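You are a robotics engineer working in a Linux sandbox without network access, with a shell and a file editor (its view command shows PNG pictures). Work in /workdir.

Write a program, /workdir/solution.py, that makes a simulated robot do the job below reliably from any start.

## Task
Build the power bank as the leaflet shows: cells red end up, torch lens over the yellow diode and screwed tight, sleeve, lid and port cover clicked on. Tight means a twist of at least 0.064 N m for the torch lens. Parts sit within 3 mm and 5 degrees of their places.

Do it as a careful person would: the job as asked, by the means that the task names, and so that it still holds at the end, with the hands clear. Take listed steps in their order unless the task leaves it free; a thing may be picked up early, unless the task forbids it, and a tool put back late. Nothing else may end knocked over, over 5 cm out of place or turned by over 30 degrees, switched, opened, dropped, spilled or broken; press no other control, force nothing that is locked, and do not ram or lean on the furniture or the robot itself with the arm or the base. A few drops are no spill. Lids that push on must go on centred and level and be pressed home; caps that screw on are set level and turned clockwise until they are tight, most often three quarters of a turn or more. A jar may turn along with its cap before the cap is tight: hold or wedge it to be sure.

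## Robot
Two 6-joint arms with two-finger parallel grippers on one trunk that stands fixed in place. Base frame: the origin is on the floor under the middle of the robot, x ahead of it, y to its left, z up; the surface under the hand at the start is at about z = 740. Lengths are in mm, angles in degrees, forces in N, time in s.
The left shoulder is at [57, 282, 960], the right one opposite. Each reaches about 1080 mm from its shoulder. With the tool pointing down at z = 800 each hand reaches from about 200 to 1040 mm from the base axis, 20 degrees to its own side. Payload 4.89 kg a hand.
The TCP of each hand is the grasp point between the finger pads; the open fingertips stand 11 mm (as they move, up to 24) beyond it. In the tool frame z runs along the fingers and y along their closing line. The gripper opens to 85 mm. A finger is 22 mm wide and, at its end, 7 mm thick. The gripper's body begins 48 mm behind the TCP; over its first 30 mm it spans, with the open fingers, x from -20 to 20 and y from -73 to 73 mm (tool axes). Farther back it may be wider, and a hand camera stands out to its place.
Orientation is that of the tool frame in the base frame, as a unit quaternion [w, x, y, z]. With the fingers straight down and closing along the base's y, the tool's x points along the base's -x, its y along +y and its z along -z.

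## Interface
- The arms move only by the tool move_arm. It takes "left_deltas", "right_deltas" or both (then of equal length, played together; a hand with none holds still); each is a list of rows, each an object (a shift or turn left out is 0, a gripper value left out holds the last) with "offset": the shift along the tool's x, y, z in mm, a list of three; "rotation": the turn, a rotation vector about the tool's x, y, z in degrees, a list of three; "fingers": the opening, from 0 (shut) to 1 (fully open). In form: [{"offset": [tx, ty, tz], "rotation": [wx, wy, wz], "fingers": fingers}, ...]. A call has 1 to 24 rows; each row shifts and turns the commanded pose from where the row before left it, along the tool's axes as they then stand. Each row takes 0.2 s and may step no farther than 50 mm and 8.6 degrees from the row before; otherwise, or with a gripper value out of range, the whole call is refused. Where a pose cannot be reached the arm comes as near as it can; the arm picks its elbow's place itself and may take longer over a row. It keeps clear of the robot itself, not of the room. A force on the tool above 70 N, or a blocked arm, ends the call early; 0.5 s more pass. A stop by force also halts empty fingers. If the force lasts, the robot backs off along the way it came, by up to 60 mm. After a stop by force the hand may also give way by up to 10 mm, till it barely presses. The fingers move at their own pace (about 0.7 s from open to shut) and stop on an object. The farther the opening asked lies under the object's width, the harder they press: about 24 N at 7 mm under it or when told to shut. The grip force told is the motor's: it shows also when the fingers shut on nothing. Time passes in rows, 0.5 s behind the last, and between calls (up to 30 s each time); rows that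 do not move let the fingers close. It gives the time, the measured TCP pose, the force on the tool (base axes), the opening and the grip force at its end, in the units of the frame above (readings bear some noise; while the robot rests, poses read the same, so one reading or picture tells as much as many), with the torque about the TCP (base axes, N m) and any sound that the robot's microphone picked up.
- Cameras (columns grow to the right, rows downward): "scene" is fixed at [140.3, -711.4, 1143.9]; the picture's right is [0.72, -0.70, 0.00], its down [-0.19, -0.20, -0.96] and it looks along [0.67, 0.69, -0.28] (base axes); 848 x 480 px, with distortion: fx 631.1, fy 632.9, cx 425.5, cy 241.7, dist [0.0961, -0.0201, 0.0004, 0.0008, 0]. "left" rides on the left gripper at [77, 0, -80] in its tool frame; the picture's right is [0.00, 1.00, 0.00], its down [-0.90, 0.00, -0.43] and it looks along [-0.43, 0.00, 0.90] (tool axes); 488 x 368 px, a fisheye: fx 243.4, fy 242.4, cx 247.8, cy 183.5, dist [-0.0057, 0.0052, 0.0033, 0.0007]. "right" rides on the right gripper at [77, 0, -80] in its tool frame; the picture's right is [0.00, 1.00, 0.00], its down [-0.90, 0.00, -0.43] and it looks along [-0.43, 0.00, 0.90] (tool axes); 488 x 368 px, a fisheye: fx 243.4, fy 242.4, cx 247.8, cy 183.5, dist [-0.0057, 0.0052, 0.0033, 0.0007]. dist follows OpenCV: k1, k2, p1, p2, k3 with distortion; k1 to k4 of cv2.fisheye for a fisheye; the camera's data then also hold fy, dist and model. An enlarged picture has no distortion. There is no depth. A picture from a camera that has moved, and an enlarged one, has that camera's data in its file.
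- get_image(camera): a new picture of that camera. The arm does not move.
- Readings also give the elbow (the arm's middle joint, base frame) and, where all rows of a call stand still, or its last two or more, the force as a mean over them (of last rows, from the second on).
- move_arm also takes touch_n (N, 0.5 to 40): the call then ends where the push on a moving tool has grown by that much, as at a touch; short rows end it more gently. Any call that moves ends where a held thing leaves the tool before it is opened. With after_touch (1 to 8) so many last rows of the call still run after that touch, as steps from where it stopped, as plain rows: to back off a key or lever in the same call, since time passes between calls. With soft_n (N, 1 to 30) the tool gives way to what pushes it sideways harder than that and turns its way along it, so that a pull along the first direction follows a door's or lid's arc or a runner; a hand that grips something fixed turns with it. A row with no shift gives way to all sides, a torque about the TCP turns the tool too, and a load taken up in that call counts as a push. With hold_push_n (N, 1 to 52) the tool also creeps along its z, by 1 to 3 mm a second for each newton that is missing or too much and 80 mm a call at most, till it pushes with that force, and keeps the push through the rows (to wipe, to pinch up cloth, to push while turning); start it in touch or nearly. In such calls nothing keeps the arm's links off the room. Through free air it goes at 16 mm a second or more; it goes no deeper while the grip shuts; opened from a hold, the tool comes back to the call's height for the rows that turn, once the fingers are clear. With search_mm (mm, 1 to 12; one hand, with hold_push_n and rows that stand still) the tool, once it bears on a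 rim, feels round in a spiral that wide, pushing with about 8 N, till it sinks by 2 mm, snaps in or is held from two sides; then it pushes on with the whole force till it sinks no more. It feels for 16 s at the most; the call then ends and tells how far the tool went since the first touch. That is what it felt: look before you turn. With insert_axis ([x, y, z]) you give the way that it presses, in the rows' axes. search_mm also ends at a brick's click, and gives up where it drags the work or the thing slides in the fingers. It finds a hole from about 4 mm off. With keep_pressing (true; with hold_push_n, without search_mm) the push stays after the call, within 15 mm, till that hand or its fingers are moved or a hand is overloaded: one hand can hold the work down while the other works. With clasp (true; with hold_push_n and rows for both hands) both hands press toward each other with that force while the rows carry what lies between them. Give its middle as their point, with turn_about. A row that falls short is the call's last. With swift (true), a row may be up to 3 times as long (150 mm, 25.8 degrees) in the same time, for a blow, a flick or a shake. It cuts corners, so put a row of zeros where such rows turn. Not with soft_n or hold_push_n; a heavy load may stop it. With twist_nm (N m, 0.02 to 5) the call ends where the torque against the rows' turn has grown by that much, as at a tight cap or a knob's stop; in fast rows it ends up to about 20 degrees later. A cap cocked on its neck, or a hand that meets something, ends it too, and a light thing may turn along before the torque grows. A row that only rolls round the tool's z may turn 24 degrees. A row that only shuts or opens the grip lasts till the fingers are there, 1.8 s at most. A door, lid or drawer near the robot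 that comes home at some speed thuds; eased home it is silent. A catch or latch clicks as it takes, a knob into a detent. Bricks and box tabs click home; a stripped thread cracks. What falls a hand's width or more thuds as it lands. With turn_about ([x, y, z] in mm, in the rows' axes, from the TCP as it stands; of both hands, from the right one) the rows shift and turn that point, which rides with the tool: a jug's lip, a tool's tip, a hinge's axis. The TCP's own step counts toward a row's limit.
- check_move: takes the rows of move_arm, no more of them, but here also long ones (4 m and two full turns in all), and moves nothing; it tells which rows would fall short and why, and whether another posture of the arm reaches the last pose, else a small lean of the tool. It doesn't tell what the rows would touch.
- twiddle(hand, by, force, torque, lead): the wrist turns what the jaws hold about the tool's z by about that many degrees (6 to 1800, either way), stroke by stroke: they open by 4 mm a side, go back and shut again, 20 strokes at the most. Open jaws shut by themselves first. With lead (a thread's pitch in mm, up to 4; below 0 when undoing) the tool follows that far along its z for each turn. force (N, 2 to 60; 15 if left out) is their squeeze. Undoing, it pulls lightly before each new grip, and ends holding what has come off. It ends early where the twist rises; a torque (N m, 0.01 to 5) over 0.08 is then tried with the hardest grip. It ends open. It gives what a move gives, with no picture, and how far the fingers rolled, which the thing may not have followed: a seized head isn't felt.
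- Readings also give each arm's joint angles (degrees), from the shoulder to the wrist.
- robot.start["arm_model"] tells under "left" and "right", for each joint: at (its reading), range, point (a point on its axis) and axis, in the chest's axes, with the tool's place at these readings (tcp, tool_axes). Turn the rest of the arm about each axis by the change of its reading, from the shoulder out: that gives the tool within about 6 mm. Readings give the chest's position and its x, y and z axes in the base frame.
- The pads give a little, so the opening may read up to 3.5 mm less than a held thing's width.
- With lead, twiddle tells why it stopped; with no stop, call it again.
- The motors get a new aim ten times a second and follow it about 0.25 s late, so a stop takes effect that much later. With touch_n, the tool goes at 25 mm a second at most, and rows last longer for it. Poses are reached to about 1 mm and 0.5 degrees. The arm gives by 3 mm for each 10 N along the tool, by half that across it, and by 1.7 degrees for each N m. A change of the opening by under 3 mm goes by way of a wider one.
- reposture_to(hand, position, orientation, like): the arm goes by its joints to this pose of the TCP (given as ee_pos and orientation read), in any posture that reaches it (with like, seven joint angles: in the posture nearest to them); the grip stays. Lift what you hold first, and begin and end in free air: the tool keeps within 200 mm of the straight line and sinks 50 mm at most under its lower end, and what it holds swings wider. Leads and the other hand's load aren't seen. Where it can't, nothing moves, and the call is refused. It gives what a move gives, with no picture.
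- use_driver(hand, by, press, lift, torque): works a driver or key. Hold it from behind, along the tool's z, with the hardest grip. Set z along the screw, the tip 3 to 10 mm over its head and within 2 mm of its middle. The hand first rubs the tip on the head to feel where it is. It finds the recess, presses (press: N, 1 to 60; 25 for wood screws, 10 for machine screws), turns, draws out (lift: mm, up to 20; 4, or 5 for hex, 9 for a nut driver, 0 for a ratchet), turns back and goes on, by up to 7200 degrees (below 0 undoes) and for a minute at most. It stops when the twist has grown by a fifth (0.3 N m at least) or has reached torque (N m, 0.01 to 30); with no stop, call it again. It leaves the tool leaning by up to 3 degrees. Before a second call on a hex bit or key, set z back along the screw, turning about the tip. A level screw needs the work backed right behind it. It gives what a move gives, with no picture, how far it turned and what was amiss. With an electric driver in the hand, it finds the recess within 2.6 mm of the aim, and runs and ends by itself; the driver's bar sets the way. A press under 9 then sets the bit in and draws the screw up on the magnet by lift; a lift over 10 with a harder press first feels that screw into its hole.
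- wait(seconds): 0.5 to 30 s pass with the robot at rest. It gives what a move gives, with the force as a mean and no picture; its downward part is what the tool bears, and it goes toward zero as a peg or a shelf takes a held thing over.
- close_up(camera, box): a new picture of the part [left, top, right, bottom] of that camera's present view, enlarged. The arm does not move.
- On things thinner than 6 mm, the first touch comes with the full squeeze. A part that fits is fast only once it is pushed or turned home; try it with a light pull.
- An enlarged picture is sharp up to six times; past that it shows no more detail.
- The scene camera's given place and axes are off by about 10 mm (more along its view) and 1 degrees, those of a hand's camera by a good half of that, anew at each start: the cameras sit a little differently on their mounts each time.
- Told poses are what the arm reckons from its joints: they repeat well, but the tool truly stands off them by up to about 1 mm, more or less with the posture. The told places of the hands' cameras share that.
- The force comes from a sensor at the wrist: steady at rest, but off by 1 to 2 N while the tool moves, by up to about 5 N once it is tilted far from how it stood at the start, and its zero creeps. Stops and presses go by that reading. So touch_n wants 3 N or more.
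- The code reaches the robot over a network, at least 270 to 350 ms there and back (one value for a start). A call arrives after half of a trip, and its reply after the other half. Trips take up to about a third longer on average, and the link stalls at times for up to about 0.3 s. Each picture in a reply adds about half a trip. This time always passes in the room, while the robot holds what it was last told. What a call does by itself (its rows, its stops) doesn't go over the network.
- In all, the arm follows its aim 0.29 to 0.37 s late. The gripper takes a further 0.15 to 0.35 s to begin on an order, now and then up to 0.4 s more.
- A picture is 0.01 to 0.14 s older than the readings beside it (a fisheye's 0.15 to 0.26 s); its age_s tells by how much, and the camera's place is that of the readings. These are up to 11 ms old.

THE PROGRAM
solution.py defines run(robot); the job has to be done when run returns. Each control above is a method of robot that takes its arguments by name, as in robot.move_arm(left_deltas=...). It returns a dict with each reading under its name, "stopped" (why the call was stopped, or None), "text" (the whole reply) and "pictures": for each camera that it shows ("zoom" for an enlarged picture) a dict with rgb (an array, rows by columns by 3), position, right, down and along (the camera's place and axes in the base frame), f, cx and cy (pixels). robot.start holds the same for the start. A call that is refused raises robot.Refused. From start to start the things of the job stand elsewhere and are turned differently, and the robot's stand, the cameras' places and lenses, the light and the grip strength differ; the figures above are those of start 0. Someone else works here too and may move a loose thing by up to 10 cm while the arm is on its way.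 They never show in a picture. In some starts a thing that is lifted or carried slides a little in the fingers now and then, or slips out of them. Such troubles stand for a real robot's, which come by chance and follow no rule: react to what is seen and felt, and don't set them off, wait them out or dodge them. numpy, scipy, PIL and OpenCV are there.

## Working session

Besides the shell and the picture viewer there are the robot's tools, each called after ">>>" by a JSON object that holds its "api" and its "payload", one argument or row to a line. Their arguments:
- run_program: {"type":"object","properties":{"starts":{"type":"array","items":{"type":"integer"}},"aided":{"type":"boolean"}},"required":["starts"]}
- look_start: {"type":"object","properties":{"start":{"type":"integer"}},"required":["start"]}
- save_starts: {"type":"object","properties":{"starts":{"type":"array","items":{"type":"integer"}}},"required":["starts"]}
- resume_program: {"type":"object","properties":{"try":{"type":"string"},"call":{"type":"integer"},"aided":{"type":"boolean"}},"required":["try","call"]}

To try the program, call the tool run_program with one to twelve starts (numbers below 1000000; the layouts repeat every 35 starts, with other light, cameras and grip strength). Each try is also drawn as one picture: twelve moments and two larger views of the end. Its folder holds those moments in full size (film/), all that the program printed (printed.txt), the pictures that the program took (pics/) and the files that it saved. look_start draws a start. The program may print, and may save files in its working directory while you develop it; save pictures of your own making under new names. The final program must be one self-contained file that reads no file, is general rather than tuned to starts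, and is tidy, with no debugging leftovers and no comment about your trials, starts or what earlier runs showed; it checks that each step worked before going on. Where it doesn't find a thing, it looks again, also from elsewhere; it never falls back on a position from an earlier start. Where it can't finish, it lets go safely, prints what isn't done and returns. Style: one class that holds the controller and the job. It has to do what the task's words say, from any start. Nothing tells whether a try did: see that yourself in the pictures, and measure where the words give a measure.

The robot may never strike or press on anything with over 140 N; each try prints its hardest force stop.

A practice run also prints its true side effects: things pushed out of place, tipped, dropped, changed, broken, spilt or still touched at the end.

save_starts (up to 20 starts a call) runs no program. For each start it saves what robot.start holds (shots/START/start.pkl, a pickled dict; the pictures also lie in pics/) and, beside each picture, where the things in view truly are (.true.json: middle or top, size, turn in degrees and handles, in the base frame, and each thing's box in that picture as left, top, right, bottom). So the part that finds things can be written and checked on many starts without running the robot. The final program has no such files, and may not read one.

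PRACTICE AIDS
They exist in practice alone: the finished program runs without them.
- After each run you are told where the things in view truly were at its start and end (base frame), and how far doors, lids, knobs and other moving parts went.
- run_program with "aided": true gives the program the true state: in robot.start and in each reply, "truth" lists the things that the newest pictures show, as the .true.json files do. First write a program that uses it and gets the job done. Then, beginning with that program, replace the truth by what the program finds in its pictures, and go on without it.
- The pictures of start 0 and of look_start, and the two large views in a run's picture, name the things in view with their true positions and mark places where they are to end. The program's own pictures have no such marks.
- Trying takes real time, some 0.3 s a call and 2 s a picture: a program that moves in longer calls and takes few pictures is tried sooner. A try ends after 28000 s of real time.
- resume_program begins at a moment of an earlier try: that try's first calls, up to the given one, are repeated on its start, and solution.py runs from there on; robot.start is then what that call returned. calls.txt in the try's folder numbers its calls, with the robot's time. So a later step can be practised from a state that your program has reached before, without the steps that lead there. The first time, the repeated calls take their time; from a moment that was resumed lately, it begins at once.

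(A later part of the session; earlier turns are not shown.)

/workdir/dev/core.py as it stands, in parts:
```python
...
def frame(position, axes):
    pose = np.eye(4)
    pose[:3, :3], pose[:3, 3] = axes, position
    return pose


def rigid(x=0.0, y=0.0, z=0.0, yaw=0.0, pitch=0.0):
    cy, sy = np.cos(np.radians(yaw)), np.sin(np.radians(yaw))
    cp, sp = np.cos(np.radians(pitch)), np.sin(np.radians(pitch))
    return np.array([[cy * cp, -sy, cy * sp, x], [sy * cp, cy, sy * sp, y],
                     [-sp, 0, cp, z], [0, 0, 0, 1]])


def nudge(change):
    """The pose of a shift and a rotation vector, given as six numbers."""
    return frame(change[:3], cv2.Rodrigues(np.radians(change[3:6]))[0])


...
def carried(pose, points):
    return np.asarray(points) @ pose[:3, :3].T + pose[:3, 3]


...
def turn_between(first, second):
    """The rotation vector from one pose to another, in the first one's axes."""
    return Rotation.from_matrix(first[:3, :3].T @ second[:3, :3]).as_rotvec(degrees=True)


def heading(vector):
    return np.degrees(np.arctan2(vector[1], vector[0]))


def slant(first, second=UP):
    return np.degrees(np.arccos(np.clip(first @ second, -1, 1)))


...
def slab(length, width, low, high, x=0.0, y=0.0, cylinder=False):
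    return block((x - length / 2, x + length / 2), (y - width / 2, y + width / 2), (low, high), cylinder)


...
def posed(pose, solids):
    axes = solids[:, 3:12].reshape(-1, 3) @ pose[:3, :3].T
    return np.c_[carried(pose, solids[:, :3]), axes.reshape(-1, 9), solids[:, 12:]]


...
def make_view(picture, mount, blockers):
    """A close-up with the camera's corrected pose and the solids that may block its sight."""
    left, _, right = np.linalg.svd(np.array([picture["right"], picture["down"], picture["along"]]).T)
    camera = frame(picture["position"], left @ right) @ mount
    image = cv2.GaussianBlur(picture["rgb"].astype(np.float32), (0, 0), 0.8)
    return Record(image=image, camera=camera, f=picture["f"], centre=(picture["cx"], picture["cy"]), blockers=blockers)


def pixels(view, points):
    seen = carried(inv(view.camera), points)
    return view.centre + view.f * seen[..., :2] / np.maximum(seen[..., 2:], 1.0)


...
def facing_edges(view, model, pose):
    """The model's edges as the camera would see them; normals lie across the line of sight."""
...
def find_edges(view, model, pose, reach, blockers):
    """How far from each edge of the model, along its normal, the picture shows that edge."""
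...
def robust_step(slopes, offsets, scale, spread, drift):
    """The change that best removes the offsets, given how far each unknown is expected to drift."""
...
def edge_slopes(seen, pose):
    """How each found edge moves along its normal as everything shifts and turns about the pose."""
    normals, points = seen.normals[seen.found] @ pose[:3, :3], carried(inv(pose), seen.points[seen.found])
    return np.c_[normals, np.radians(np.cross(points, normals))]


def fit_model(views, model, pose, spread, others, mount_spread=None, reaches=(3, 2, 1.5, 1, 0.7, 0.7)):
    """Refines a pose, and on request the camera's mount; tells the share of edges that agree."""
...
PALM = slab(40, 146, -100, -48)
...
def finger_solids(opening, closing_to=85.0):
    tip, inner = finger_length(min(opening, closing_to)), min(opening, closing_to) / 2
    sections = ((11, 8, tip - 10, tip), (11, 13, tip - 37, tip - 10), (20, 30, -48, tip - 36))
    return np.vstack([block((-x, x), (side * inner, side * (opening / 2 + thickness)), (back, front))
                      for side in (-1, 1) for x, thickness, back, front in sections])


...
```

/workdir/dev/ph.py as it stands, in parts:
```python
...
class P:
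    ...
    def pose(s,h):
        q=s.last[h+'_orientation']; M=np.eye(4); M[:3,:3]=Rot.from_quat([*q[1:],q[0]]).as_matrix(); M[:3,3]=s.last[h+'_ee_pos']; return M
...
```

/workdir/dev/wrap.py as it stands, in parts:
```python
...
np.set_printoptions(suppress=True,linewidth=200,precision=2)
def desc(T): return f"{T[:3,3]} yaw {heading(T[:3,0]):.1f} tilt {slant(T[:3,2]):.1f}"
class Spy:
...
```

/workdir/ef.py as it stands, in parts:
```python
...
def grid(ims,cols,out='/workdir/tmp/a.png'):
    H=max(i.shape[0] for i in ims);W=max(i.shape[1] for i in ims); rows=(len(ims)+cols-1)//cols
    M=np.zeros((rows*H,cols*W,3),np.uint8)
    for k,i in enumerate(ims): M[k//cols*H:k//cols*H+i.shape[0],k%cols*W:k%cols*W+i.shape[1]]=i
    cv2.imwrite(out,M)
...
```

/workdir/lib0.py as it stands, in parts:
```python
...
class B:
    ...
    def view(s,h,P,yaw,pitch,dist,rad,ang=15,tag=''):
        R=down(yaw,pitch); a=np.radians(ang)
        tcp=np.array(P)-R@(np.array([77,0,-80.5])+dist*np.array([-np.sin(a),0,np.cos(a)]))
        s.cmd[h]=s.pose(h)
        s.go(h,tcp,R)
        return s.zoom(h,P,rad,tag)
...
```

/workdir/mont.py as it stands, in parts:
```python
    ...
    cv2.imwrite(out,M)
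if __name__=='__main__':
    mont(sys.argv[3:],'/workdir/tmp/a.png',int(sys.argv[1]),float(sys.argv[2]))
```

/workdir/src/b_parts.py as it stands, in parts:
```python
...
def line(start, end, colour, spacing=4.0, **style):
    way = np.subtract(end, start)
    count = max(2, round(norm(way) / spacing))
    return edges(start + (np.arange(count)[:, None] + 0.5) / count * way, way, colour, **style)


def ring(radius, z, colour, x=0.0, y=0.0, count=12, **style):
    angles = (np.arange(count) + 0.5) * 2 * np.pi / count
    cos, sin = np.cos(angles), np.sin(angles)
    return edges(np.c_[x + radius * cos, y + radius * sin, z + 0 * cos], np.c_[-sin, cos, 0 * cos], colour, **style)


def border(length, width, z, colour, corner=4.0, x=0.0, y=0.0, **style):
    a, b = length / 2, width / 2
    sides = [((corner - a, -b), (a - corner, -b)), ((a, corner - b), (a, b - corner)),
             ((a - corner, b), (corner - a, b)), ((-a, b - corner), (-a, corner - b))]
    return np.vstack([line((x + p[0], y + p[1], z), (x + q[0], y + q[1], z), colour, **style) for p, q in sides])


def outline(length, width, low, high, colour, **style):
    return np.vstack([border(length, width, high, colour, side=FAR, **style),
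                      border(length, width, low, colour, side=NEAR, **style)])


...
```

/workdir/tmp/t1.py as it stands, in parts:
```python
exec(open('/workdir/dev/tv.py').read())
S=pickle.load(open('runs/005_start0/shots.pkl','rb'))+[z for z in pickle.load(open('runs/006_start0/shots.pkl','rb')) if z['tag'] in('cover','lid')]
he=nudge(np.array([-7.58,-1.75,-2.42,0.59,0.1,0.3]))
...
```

>>> {"api": "run_program", "payload": {
  "starts": [0],
  "aided": true
}}

```text
start 0: the program ran to its end; ended at 361 s after 144 calls; force stops 0; side effects: none; picture: runs/024_start0/film.png
truly, at the start (base frame, mm): minus plate middle [760.0, -200.0, 757.0], turned -90.0 degrees; deep cell holder middle [755.0, -356.0, 763.0], turned -87.0 degrees; battery cell middle [745.0, 255.0, 780.0], turned -90.0 degrees; battery cell middle [745.0, 213.0, 780.0], turned -43.0 degrees; battery cell middle [745.0, 171.0, 780.0], turned 4.0 degrees; battery cell middle [745.0, 129.0, 780.0], turned 51.0 degrees; battery cell middle [745.0, 87.0, 780.0], turned 98.0 degrees; battery cell middle [805.0, 255.0, 780.0], turned 145.0 degrees; battery cell middle [805.0, 213.0, 780.0], turned -168.0 degrees; battery cell middle [805.0, 171.0, 780.0], turned -121.0 degrees; battery cell middle [805.0, 129.0, 780.0], turned -74.0 degrees; battery cell middle [805.0, 87.0, 780.0], turned -27.0 degrees; shallow cell holder middle [634.0, -77.0, 750.0], turned 63.0 degrees; plus plate middle [842.0, -340.0, 757.0], turned -90.0 degrees; circuit board middle [925.0, -200.0, 760.0], turned -90.0 degrees; case sleeve middle [915.0, 240.0, 785.0], turned -90.0 degrees
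truly, at the end (base frame, mm): minus plate middle [760.0, -200.0, 757.0], turned -90.0 degrees; deep cell holder middle [755.0, -356.0, 763.0], turned -87.0 degrees; battery cell middle [745.0, 255.0, 780.0], turned -90.0 degrees; battery cell middle [745.0, 213.0, 780.0], turned -43.0 degrees; battery cell middle [745.0, 171.0, 780.0], turned 4.0 degrees; battery cell middle [745.0, 129.0, 780.0], turned 51.0 degrees; battery cell middle [745.0, 87.0, 780.0], turned 98.0 degrees; battery cell middle [805.0, 255.0, 780.0], turned 145.0 degrees; battery cell middle [805.0, 213.0, 780.0], turned -168.0 degrees; battery cell middle [805.0, 171.0, 780.0], turned -121.0 degrees; battery cell middle [805.0, 129.0, 780.0], turned -74.0 degrees; battery cell middle [805.0, 87.0, 780.0], turned -27.0 degrees; shallow cell holder middle [634.0, -77.0, 750.0], turned 63.0 degrees; plus plate middle [842.0, -340.0, 757.0], turned -90.0 degrees; circuit board middle [925.0, -200.0, 760.0], turned -90.0 degrees; case sleeve middle [915.0, 240.0, 785.0], turned -90.0 degrees
Traceback (most recent call last):
  File "solution.py", line 6, in run
    b.prepare()
    ~~~~~~~~~^^
  File "/workdir/dev/core.py", line 786, in prepare
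    self.survey(SEARCH_ROUNDS)
    ~~~~~~~~~~~^^^^^^^^^^^^^^^
  File "/workdir/dev/core.py", line 778, in survey
    raise RuntimeError("not found: " + ", ".join(name for name in GRIPS if self.missing(name)))
RuntimeError: not found: torch lens
bench [864.7  -45.9  749.99] yaw -0.0 tilt 0.0 real s 288.27351784706116 cpu 78.677319203
right [-9.27 -1.3  -3.05] [0.52 0.52 0.54]
left [-1.   -2.99 -5.59] [ 0.28  0.83 -0.57]
jig [864.7  -45.9  749.99] yaw -90.0 tilt 0.0
sleeve [917.05 238.6  746.24] yaw 90.1 tilt 0.0
deep holder [ 756.49 -355.49  749.79] yaw 93.1 tilt 0.0
shallow holder [634.55 -75.91 742.37] yaw 62.7 tilt 0.0
cell [818.26  84.33 735.87] yaw -0.0 tilt 0.0
cell [755.11  84.31 735.69] yaw -0.0 tilt 0.0
cell [754.04 128.47 737.02] yaw -0.0 tilt 0.0
cell [753.34 172.3  737.92] yaw -0.0 tilt 0.0
cell [804.9   86.   749.98] yaw -0.0 tilt 0.0
cell [754.55 208.99 737.03] yaw -0.0 tilt 0.0
cell [754.76 252.97 737.05] yaw -0.0 tilt 0.0
cell [819.58 208.37 735.23] yaw -0.0 tilt 0.0
cell [818.61 252.85 736.27] yaw -0.0 tilt 0.0
cell [817.99 164.69 736.62] yaw -0.0 tilt 0.0
minus plate [ 760.98 -198.35  757.45] yaw 89.8 tilt 0.0
plus plate [ 842.55 -339.22  759.56] yaw 90.1 tilt 3.9
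port cover [ 942.66 -368.97  749.94] yaw 16.2 tilt 0.0
circuit board [ 926.75 -198.62  757.72] yaw -89.9 tilt 0.0
lid [914.89  99.3  749.32] yaw -90.1 tilt 0.0
```

```bash
cd /workdir; wc -l dev/core.py; cat > dev/tv.py <<'E'
import sys,pickle,time,glob,os
sys.path.insert(0,'/workdir'); sys.path.insert(0,'/workdir/dev')
from ef import grid
import core
from core import *
np.set_printoptions(suppress=True,linewidth=200,precision=2)
NONE=slab(1,1,0,1)
def desc(T):
    return f"{T[:3,3]} yaw {heading(T[:3,0]):.1f} tilt {slant(T[:3,2]):.1f}"
def draw(view,model,pose,rgb,others=NONE,k=1):
    seen=find_edges(view,model,pose,.7,np.vstack([view.blockers,others])); im=cv2.resize(np.ascontiguousarray(rgb[...,::-1]),None,fx=k,fy=k)
    ok=seen.found&(abs(seen.offsets)<0.3+0.6*seen.pixel)
    for u,v,o in zip(pixels(view,seen.points),seen.visible,ok):
        if abs(u).max()<5000: cv2.circle(im,tuple(int(a) for a in ((u+.5)*k-.5)*16),20,(255,255,0) if o else (255,0,255) if v else (128,128,128),-1,cv2.LINE_AA,4)
    return im
def rundir(n): return glob.glob(f'/workdir/runs/{int(n):03d}_*')[0]
def load(n):
    S=[]
    with open(rundir(n)+'/shots.stream','rb') as f:
        while True:
            try: z=pickle.load(f)
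            except EOFError: return S
            z['rgb']=cv2.imdecode(z.pop('jpg'),cv2.IMREAD_COLOR); S.append(z)
def view_of(z,mount=None):
    return make_view(z,z['mount'] if mount is None else mount,posed(z['tool'],np.vstack([finger_solids(z['w']),PALM])))
def label(im,t,sz=None):
    im=np.ascontiguousarray(im)
    if sz: k=sz/max(im.shape[:2]); im=cv2.resize(im,None,fx=k,fy=k,interpolation=cv2.INTER_AREA)
    cv2.putText(im,t,(3,14),0,.5,(0,255,255),1); return im
if __name__=='__main__':
    S=load(sys.argv[1]); cols,sz=int(sys.argv[2]),int(sys.argv[3]); idx=[]
    for a in sys.argv[4:]:
        idx+=list(range(int(a.split('-')[0]),min(len(S),int(a.split('-')[-1])+1))) if a[0].isdigit() else [i for i,z in enumerate(S) if a in z['who']]
    grid([label(S[i]['rgb'][...,::-1],f"{i} {S[i]['hand'][0]} {S[i]['who'][-28:]}",sz) for i in idx],cols)
E
python dev/tv.py 24 6 320 0-22; head -40 runs/024_start0/log.txt
```

```text
790 dev/core.py
1 t3 r prepare>travel>move n12 at [459.3, -399.7, 1019.8] F [-0.2, -0.8, -0.6] Tz 0.0 w 85.1  
2 t6 l prepare>travel>move n10 at [459.6, 400.0, 1019.8] F [0.0, -0.2, -0.3] Tz 0.0 w 85.1  
3 t11 r find_jig>visit>travel>move n16 at [809.9, -72.1, 1018.4] F [-0.7, -0.1, -0.7] Tz -0.01 w 85.1  
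4 pic#0 right prepare>find_jig>visit>look
5 t15 r calibrate>visit>travel>move n11 at [857.5, -41.7, 861.0] F [-1.3, -0.4, 0.6] Tz 0.0 w 85.1  
6 pic#1 right prepare>calibrate>visit>look
7 t19 r calibrate>visit>travel>move n12 at [849.7, -66.7, 846.4] F [0.2, -0.7, 0.2] Tz -0.02 w 85.1  
8 pic#2 right prepare>calibrate>visit>look
9 t23 r calibrate>visit>travel>move n13 at [869.0, -39.6, 875.6] F [-1.1, -0.3, -0.4] Tz -0.04 w 85.1  
10 pic#3 right prepare>calibrate>visit>look
11 t28 r calibrate>visit>travel>move n15 at [867.6, -37.0, 893.1] F [-1.4, 0.4, -1.2] Tz -0.11 w 85.1  
12 pic#4 right prepare>calibrate>visit>look
13 t33 r calibrate>visit>travel>move n17 at [830.8, -29.4, 847.2] F [0.0, -0.4, -1.2] Tz 0.0 w 85.1  
14 pic#5 right prepare>calibrate>visit>look
15 t37 r calibrate>visit>travel>move n13 at [865.4, -34.1, 875.6] F [0.1, -0.8, -0.5] Tz 0.0 w 85.1  
16 pic#6 right prepare>calibrate>visit>look
17 t42 r calibrate>visit>travel>move n15 at [867.0, -37.1, 892.5] F [-0.2, -0.1, -1.0] Tz -0.04 w 85.1  
18 pic#7 right prepare>calibrate>visit>look
19 t47 r visit>travel>travel>move n18 at [460.3, -399.4, 1020.6] F [-0.2, 0.1, -0.6] Tz -0.02 w 85.1  
20 t52 l calibrate>visit>travel>move n20 at [848.1, -34.6, 862.0] F [-0.1, -0.2, 0.4] Tz 0.01 w 85.1  
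21 pic#8 left prepare>calibrate>visit>look
22 t56 l calibrate>visit>travel>move n12 at [794.3, -35.3, 847.7] F [0.0, -0.6, 0.5] Tz -0.02 w 85.1  
23 pic#9 left prepare>calibrate>visit>look
24 t61 l calibrate>visit>travel>move n13 at [851.3, -41.5, 876.0] F [0.0, 0.9, -0.4] Tz -0.02 w 85.1  
25 pic#10 left prepare>calibrate>visit>look
26 t65 l calibrate>visit>travel>move n15 at [864.5, -44.1, 892.9] F [0.7, 0.5, -0.5] Tz -0.03 w 85.1  
27 pic#11 left prepare>calibrate>visit>look
28 t70 l calibrate>visit>travel>move n17 at [816.9, 1.8, 847.4] F [0.3, -0.2, 0.1] Tz 0.03 w 85.1  
29 pic#12 left prepare>calibrate>visit>look
30 t75 l calibrate>visit>travel>move n13 at [853.5, -36.4, 876.2] F [-0.2, -0.4, 0.2] Tz 0.0 w 85.1  
31 pic#13 left prepare>calibrate>visit>look
32 t79 l calibrate>visit>travel>move n15 at [864.8, -43.5, 893.1] F [0.1, 0.4, 0.2] Tz -0.03 w 85.1  
33 pic#14 left prepare>calibrate>visit>look
34 t85 l visit>travel>travel>move n20 at [460.2, 399.5, 1019.8] F [0.2, -0.5, 0.1] Tz 0.0 w 85.1  
35 t88 r survey>visit>travel>move n9 at [624.2, -343.9, 975.3] F [-0.3, -0.5, -0.3] Tz -0.01 w 85.1  
36 pic#15 right prepare>survey>visit>look
37 t92 r survey>visit>travel>move n10 at [834.2, -342.1, 975.0] F [0.3, -0.2, -0.8] Tz -0.01 w 85.1  
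38 pic#16 right prepare>survey>visit>look
39 t96 r survey>visit>travel>move n11 at [628.5, -168.2, 975.2] F [-0.1, 0.0, -0.7] Tz -0.01 w 85.1  
40 pic#17 right prepare>survey>visit>look
```

View /workdir/tmp/a.png

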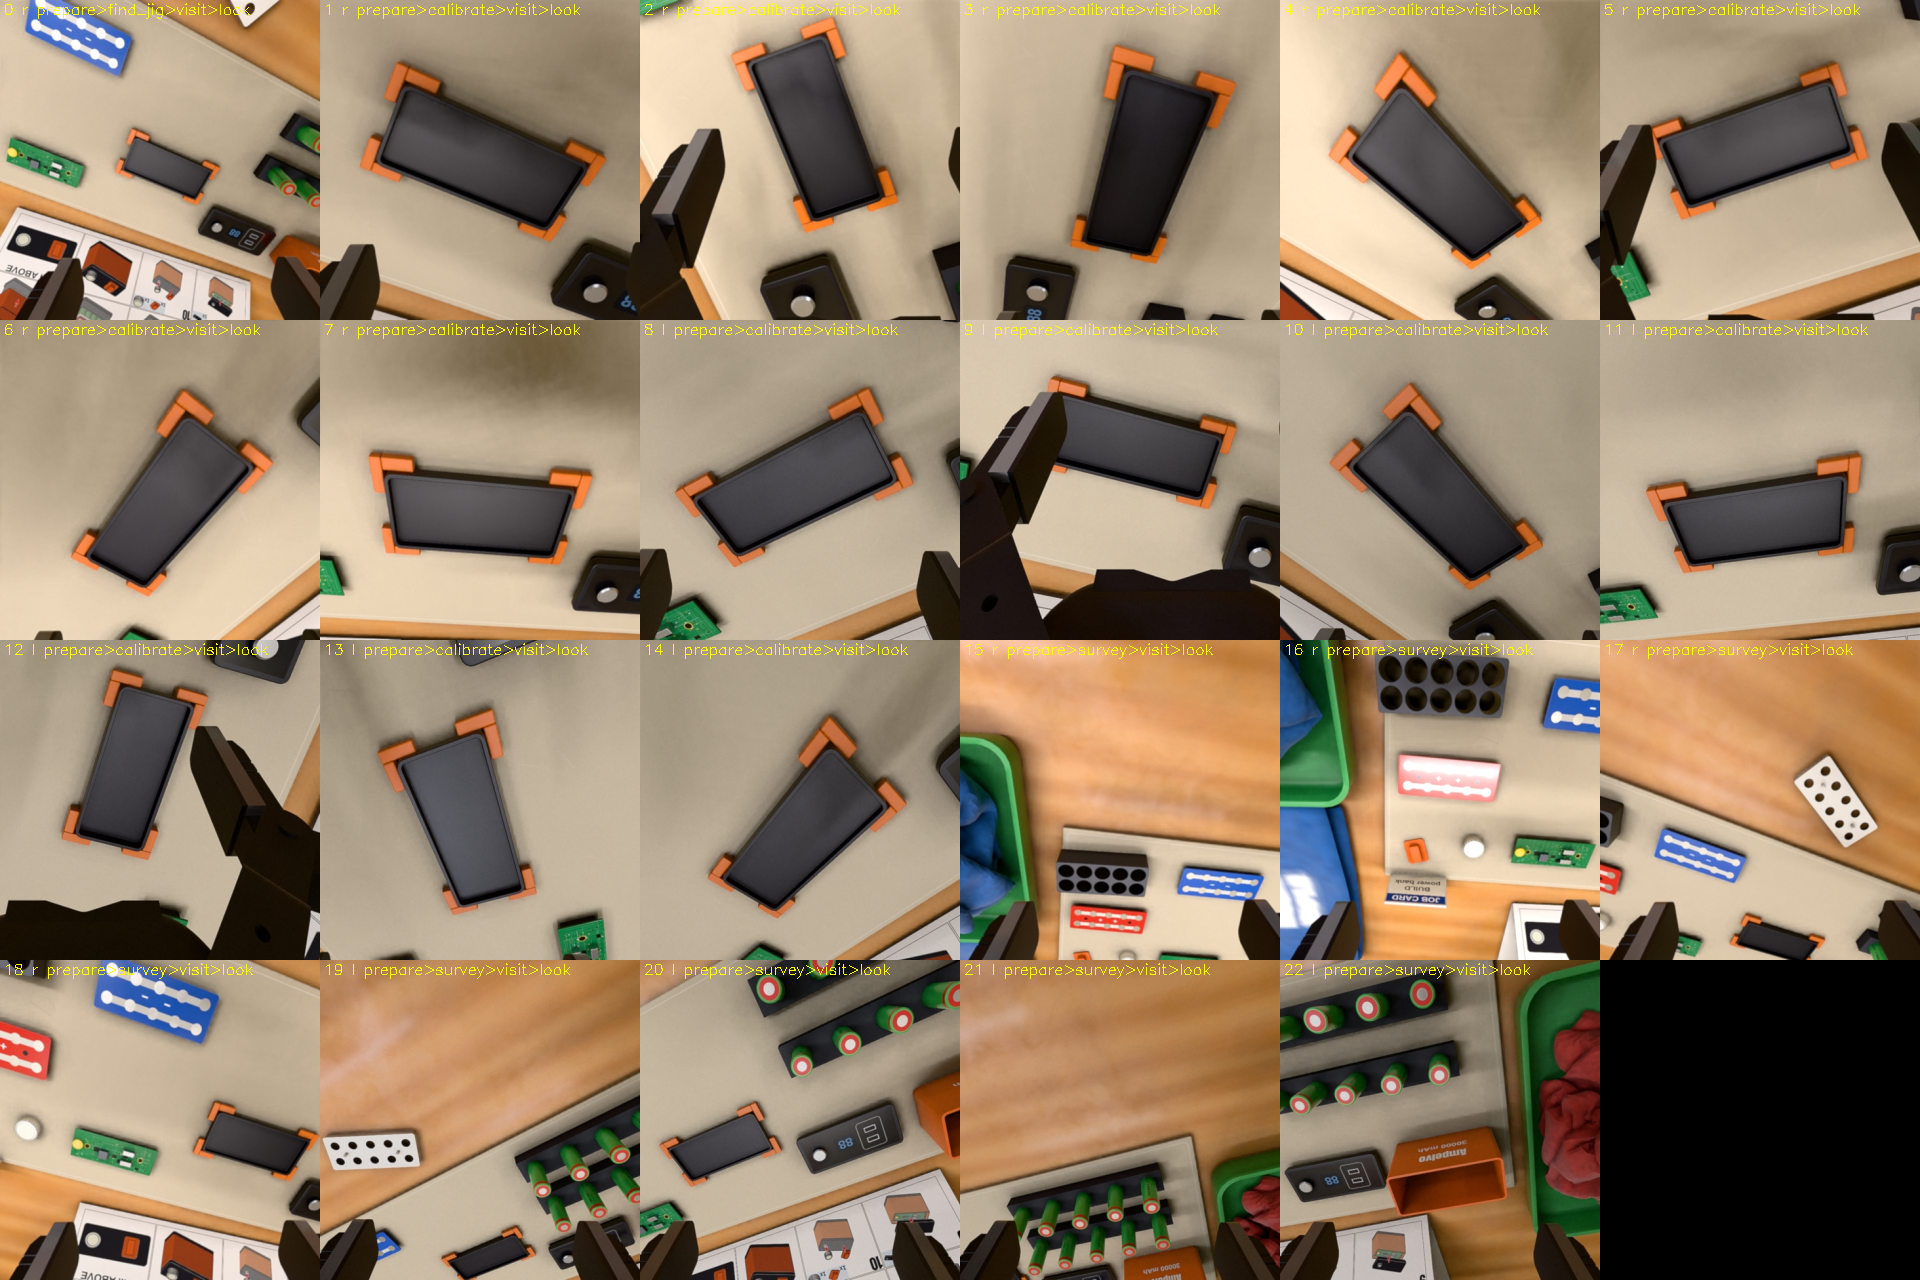

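```bash
cd /workdir; cat > tmp/t3.py <<'E'
exec(open('/workdir/dev/tv.py').read().split("if __name__")[0])
S=load(24); print(len(S))
def calib(zs,model,pose,mount,sp=[5,5,5,.05,.05,2]):
    V=[view_of(z,mount) for z in zs]
    f=fit_model(V,model,pose,sp,NONE,[5,5,5,1,1,1],reaches=(4,3,2,1.5,1,1,.7,.7,.7)); m=mount@f.mount
    print('   ',desc(f.pose),m[:3,3],turn_between(np.eye(4),m),round(f.score,2)); return f.pose,m
mr=S[-1]['mount']; ml=S[-8]['mount']
p,mr=calib(S[-7:],KINDS['minus plate'].edges,rigid(760.5,-199.5,757,90),mr)
p,ml=calib(S[-14:-7],KINDS['lid'].edges,rigid(915,100,749,-90),ml)
# jig residuals by feature
for zs,m in ((S[1:8],mr),(S[8:15],ml)):
    V=[view_of(z,m) for z in zs]
    def model(l,b,z0,z1,r):
        e=outline(l,b,z0,z1,RED,corner=3,spacing=2,radius=r); return e[(abs(e[:,0])>43)&(abs(e[:,1])>15)]
    x=np.array([130,66,0,6.,0]); pose=rigid(865,-45,748.5,-90); d=np.zeros(6)
    for it in range(6):
        obs=[]
        for v in V:
            M=model(*x); s=find_edges(v,M,pose,1.5 if it<3 else .8,v.blockers); obs.append((s.points+s.offsets[:,None]*s.normals,s.normals,s.found))
        M0=model(*x)
        def res(q):
            M=M0.copy(); M[:,0]*=q[0]/x[0]; M[:,1]*=q[1]/x[1]; M[:,2]=np.where(M0[:,2]==x[2],q[2],q[3]); out=[]
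            for v,(Q,n,ok) in zip(V,obs):
                s0=facing_edges(v,M0,pose); sight=v.camera[:3,3]-carried(pose,M0[:,:3]); sh=((M0[:,9:12]@pose[:3,:3].T)*sight).sum(1)>=0
                P=carried(pose@rigid(q[4],q[5],0,q[6]),M[sh,:3]); out.append((((Q-P)*n).sum(1))[ok])
            return np.concatenate(out)
        r=least_squares(res,np.r_[x[:4],0,0,0],loss='cauchy',f_scale=.2); x[:4]=r.x[:4]; pose=pose@rigid(r.x[4],r.x[5],0,r.x[6])
    print(x,desc(pose),np.std(r.fun),np.median(abs(r.fun)))
v=view_of(S[4],mr); grid([draw(view_of(S[i],mr),model(*x),pose,S[i]['rgb'],k=2) for i in (1,4)],2)
E
python tmp/t3.py
```

```text
67
    [ 760.81 -199.66  757.29] yaw 90.0 tilt 0.0 [-8.08 -1.51 -2.89] [0.57 0.2  0.43] 1.0
    [914.8   98.77 745.92] yaw -90.3 tilt 0.0 [ 0.4  -3.54 -5.81] [ 0.56  0.47 -0.62] 0.92
[130.52  66.3    2.62   7.93   0.  ] [865.39 -44.57 748.5 ] yaw -90.0 tilt 0.0 0.17873702777661296 0.09081620016337373
[132.    67.18  -1.28   3.74   0.  ] [864.9 -46.1 748.5] yaw -90.1 tilt 0.0 0.1953406900220744 0.09457760801303142
```

View /workdir/tmp/a.png

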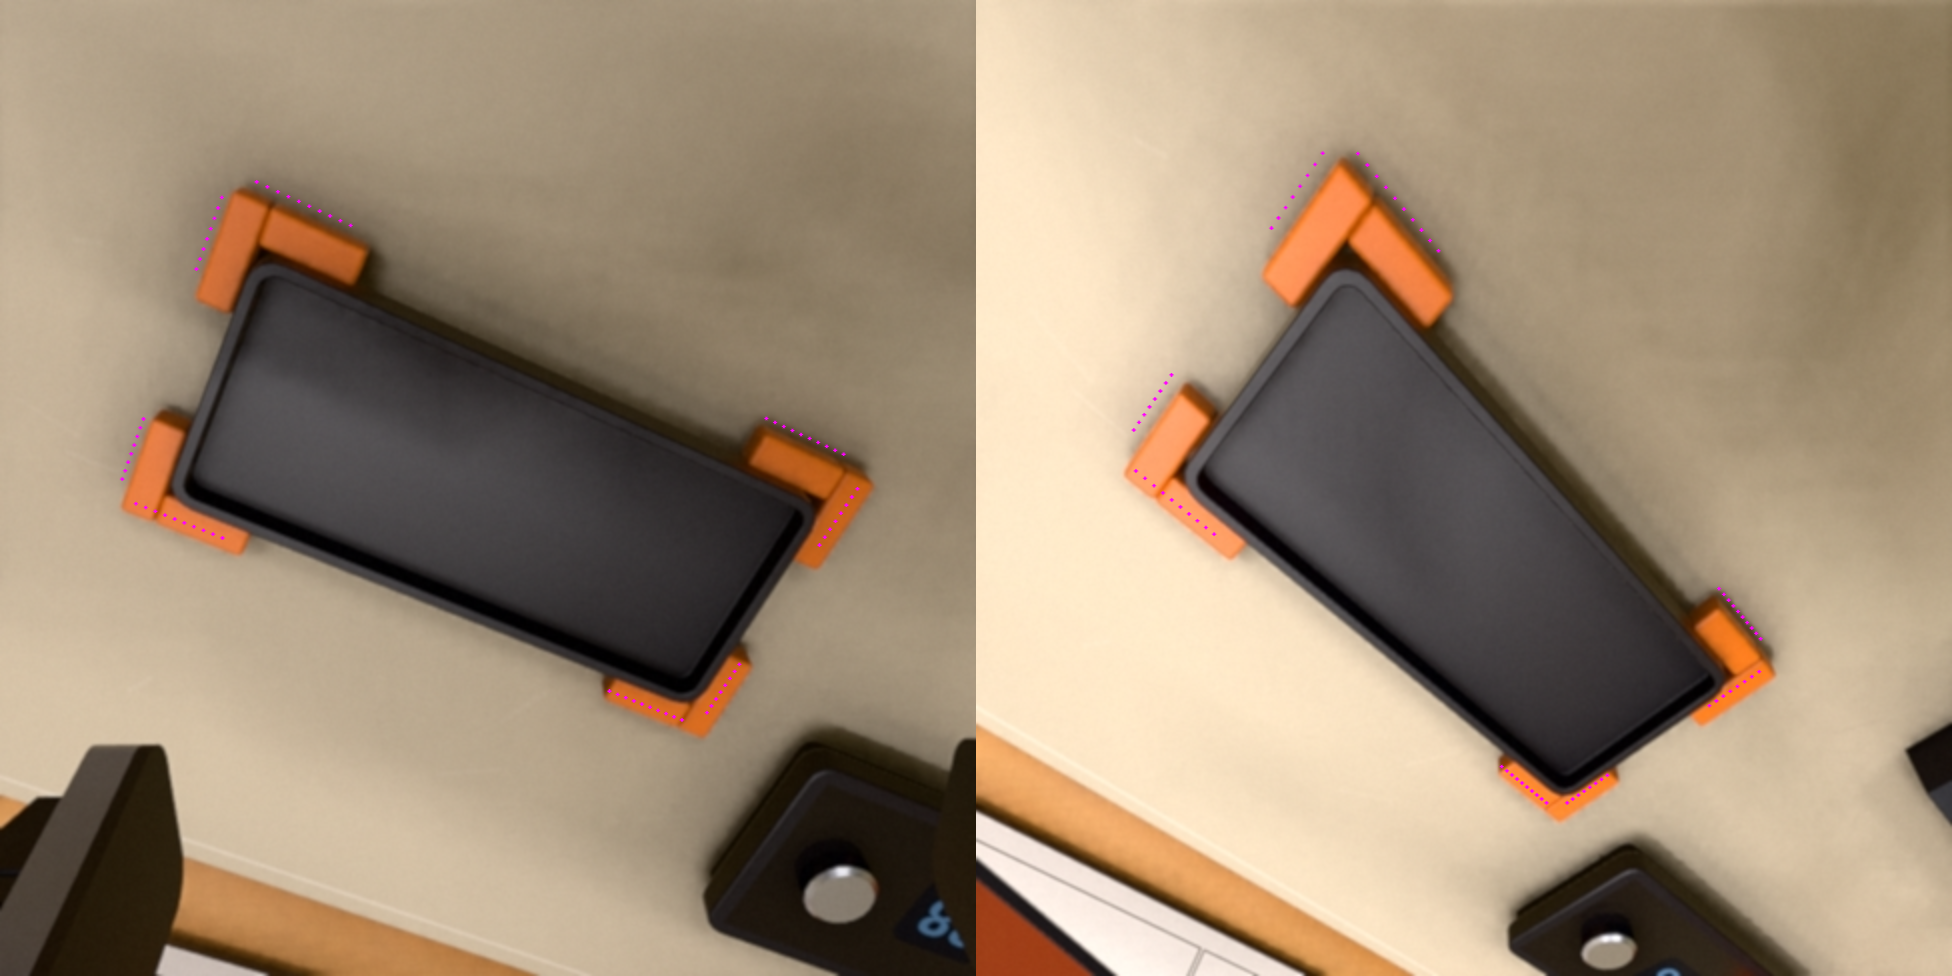

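```bash
cd /workdir; cat > tmp/t4.py <<'E'
exec(open('/workdir/dev/tv.py').read().split("if __name__")[0])
S=load(24)
def calib(zs,model,pose,mount,sp=[5,5,.05,.05,.05,2]):
    V=[view_of(z,mount) for z in zs]
    f=fit_model(V,model,pose,sp,NONE,[5,5,5,1,1,1],reaches=(4,3,2,1.5,1,1,.7,.7,.7)); m=mount@f.mount
    print('   ',desc(f.pose),m[:3,3],turn_between(np.eye(4),m),round(f.score,2)); return f.pose,m
mr=S[-1]['mount']; ml=S[-8]['mount']
p,mr=calib(S[-7:],KINDS['minus plate'].edges,rigid(760.5,-199.5,756,90),mr)
def jig(l,b,z0,z1,r):
    e=outline(l-2*r,b-2*r,z0+r,z1-r,RED,corner=1.5,spacing=2,radius=r); return e[(abs(e[:,0])>42)&(abs(e[:,1])>14)]
def dims(V,model,x,pose,free,others=NONE,dof=(0,1,5)):
    x=np.array(x,float)
    for it in range(5):
        M0=model(*x); J=[];R=[]
        for v in V:
            s=find_edges(v,M0,pose,1.5 if it<2 else .8,np.vstack([v.blockers,others])); cols=[]
            for k in free:
                y=x.copy(); y[k]+=1e-3; s2=facing_edges(v,model(*y),pose); cols.append((((s2.points-s.points)*s.normals).sum(1)/1e-3)[s.found])
            J.append(np.c_[np.array(cols).T.reshape(s.found.sum(),-1),edge_slopes(s,pose)[:,dof]]); R.append(s.offsets[s.found])
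        J=np.vstack(J);R=np.concatenate(R); d=robust_step(J,R,.3,np.ones(J.shape[1])*5,np.zeros(J.shape[1])); x[list(free)]+=d[:len(free)]; c=np.zeros(6); c[list(dof)]=d[len(free):]; pose=pose@nudge(c)
    print(x,desc(pose),'med',np.median(abs(R)).round(3),len(R)); return x,pose
if __name__=='__main__':
    for r in (0.01,1,2): x,_=dims([view_of(z,mr) for z in S[1:8]],jig,[130.2,66.2,.5,7.2,r],rigid(865.4,-44.6,748,-90),(0,1,2,3))
    x,_=dims([view_of(z,mr) for z in S[1:8]],jig,[130.2,66.2,.5,7.2,1],rigid(865.4,-44.6,748,-90),(0,1,2,3))
    p,m2=calib(S[1:8],jig(*x),rigid(865.4,-44.6,748,-90),mr)
    p,ml=calib(S[8:15],jig(*x),rigid(865,-45,748,-90),ml)
    def lid(l,b,z,fl,fb,fx,px,py,pl,pb,nx,nr,nz,lw):
        return np.vstack([border(l,b,z-.5,-BRIGHT,corner=6,side=FAR),ring(nr,nz,BRIGHT,nx,count=20,side=FAR)]+[border(fl+s*lw,fb+s*lw,z,s*BRIGHT,x=fx) for s in(-1,1)]+[border(pl+s*lw,pb+s*lw,z,s*BRIGHT,x=px,y=k*py,corner=1.5) for s in(-1,1) for k in(-1,1)])
    V=[view_of(z,ml) for z in S[-14:-7]]; f=fit_model(V,KINDS['lid'].edges,rigid(915,100,748,-90),[5,5,5,.05,.05,2],NONE)
    dims(V,lid,[116,52,14,28,35.5,-26.5,-26.5,6.6,12.3,5.4,38,7.4,20,1],f.pose,(0,1,3,4,5,6,7,8,9,10,11,12,13),dof=(0,1,2,5))
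    def cell(r1,r2,z,rs): return np.vstack([ring(r1,z,RED,count=20),ring(r2,z,-RED)]+[line((0,0,a),(0,0,b),GREEN,radius=rs) for a,b in((24,54),(54,24))])
    for c in ((805,87),(745,171),(805,171)):
        V=[view_of(z,ml) for z in S[19:23]]; dims(V,cell,[7.7,4,65,9],rigid(*c,748),(0,1,2,3),dof=(0,1))
    S5=pickle.load(open('runs/005_start0/shots.pkl','rb'))
    dims([view_of({**z,'w':85,'tool':frame(*z['tool'])},ml) for z in S5[35:37]],cell,[7.7,4,65,9],rigid(745,171,748),(0,1,2,3),dof=(0,1))
    def sleeve(l,b,z0,z,li,bi): return np.vstack([outline(l,b,z0,z,RED,corner=6),border(li,bi,z,-WARM,corner=5)])
    V=[view_of({**z,'w':85,'tool':frame(*z['tool'])},ml) for z in S5[33:35]]+[view_of(z,ml) for z in S[22:45] if z['hand']=='left']
    dims(V,sleeve,[116,52,0,74,112,48],rigid(915,239,748,-90),range(6))
E
python tmp/t4.py
```

```text
    [ 760.78 -199.7   756.01] yaw 90.0 tilt 0.0 [-7.81 -1.18 -2.78] [0.82 0.11 0.45] 1.0
[131.23  66.71   2.17   6.92   0.01] [865.4  -44.62 748.  ] yaw -90.0 tilt 0.0 med 0.129 548
[131.28  66.75   1.38   7.6    1.  ] [865.39 -44.61 748.  ] yaw -90.0 tilt 0.0 med 0.132 522
[131.35  66.84   0.9    8.23   2.  ] [865.39 -44.61 748.  ] yaw -90.0 tilt 0.0 med 0.145 494
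[131.28  66.75   1.38   7.6    1.  ] [865.39 -44.61 748.  ] yaw -90.0 tilt 0.0 med 0.132 522
    [865.41 -44.62 748.01] yaw -90.0 tilt 0.0 [-7.7  -1.87 -2.97] [0.64 0.07 0.43] 0.99
    [864.81 -46.   747.99] yaw -90.0 tilt 0.0 [-0.48 -2.71 -6.33] [ 0.42  0.71 -0.56] 0.95
[115.88  51.45  14.    27.86  35.03 -25.83 -25.91   6.63  12.32   5.43  38.08   6.9   20.11   1.05] [914.85  99.05 748.69] yaw -90.1 tilt 0.0 med 0.111 944
[ 7.3   3.75 65.45  8.98] [804.46  86.12 748.  ] yaw 0.0 tilt 0.0 med 0.188 146Traceback (most recent call last):
  File "/workdir/tmp/t4.py", line 33, in <module>
    V=[view_of(z,ml) for z in S[19:23]]; dims(V,cell,[7.7,4,65,9],rigid(*c,748),(0,1,2,3),dof=(0,1))
                                         ~~~~^^^^^^^^^^^^^^^^^^^^^^^^^^^^^^^^^^^^^^^^^^^^^^^^^^^^^^^
  File "/workdir/tmp/t4.py", line 19, in dims
    J.append(np.c_[np.array(cols).T.reshape(s.found.sum(),-1),edge_slopes(s,pose)[:,dof]]); R.append(s.offsets[s.found])
                   ~~~~~~~~~~~~~~~~~~~~~~~~^^^^^^^^^^^^^^^^^^
ValueError: cannot reshape array of size 0 into shape (0,newaxis)
```

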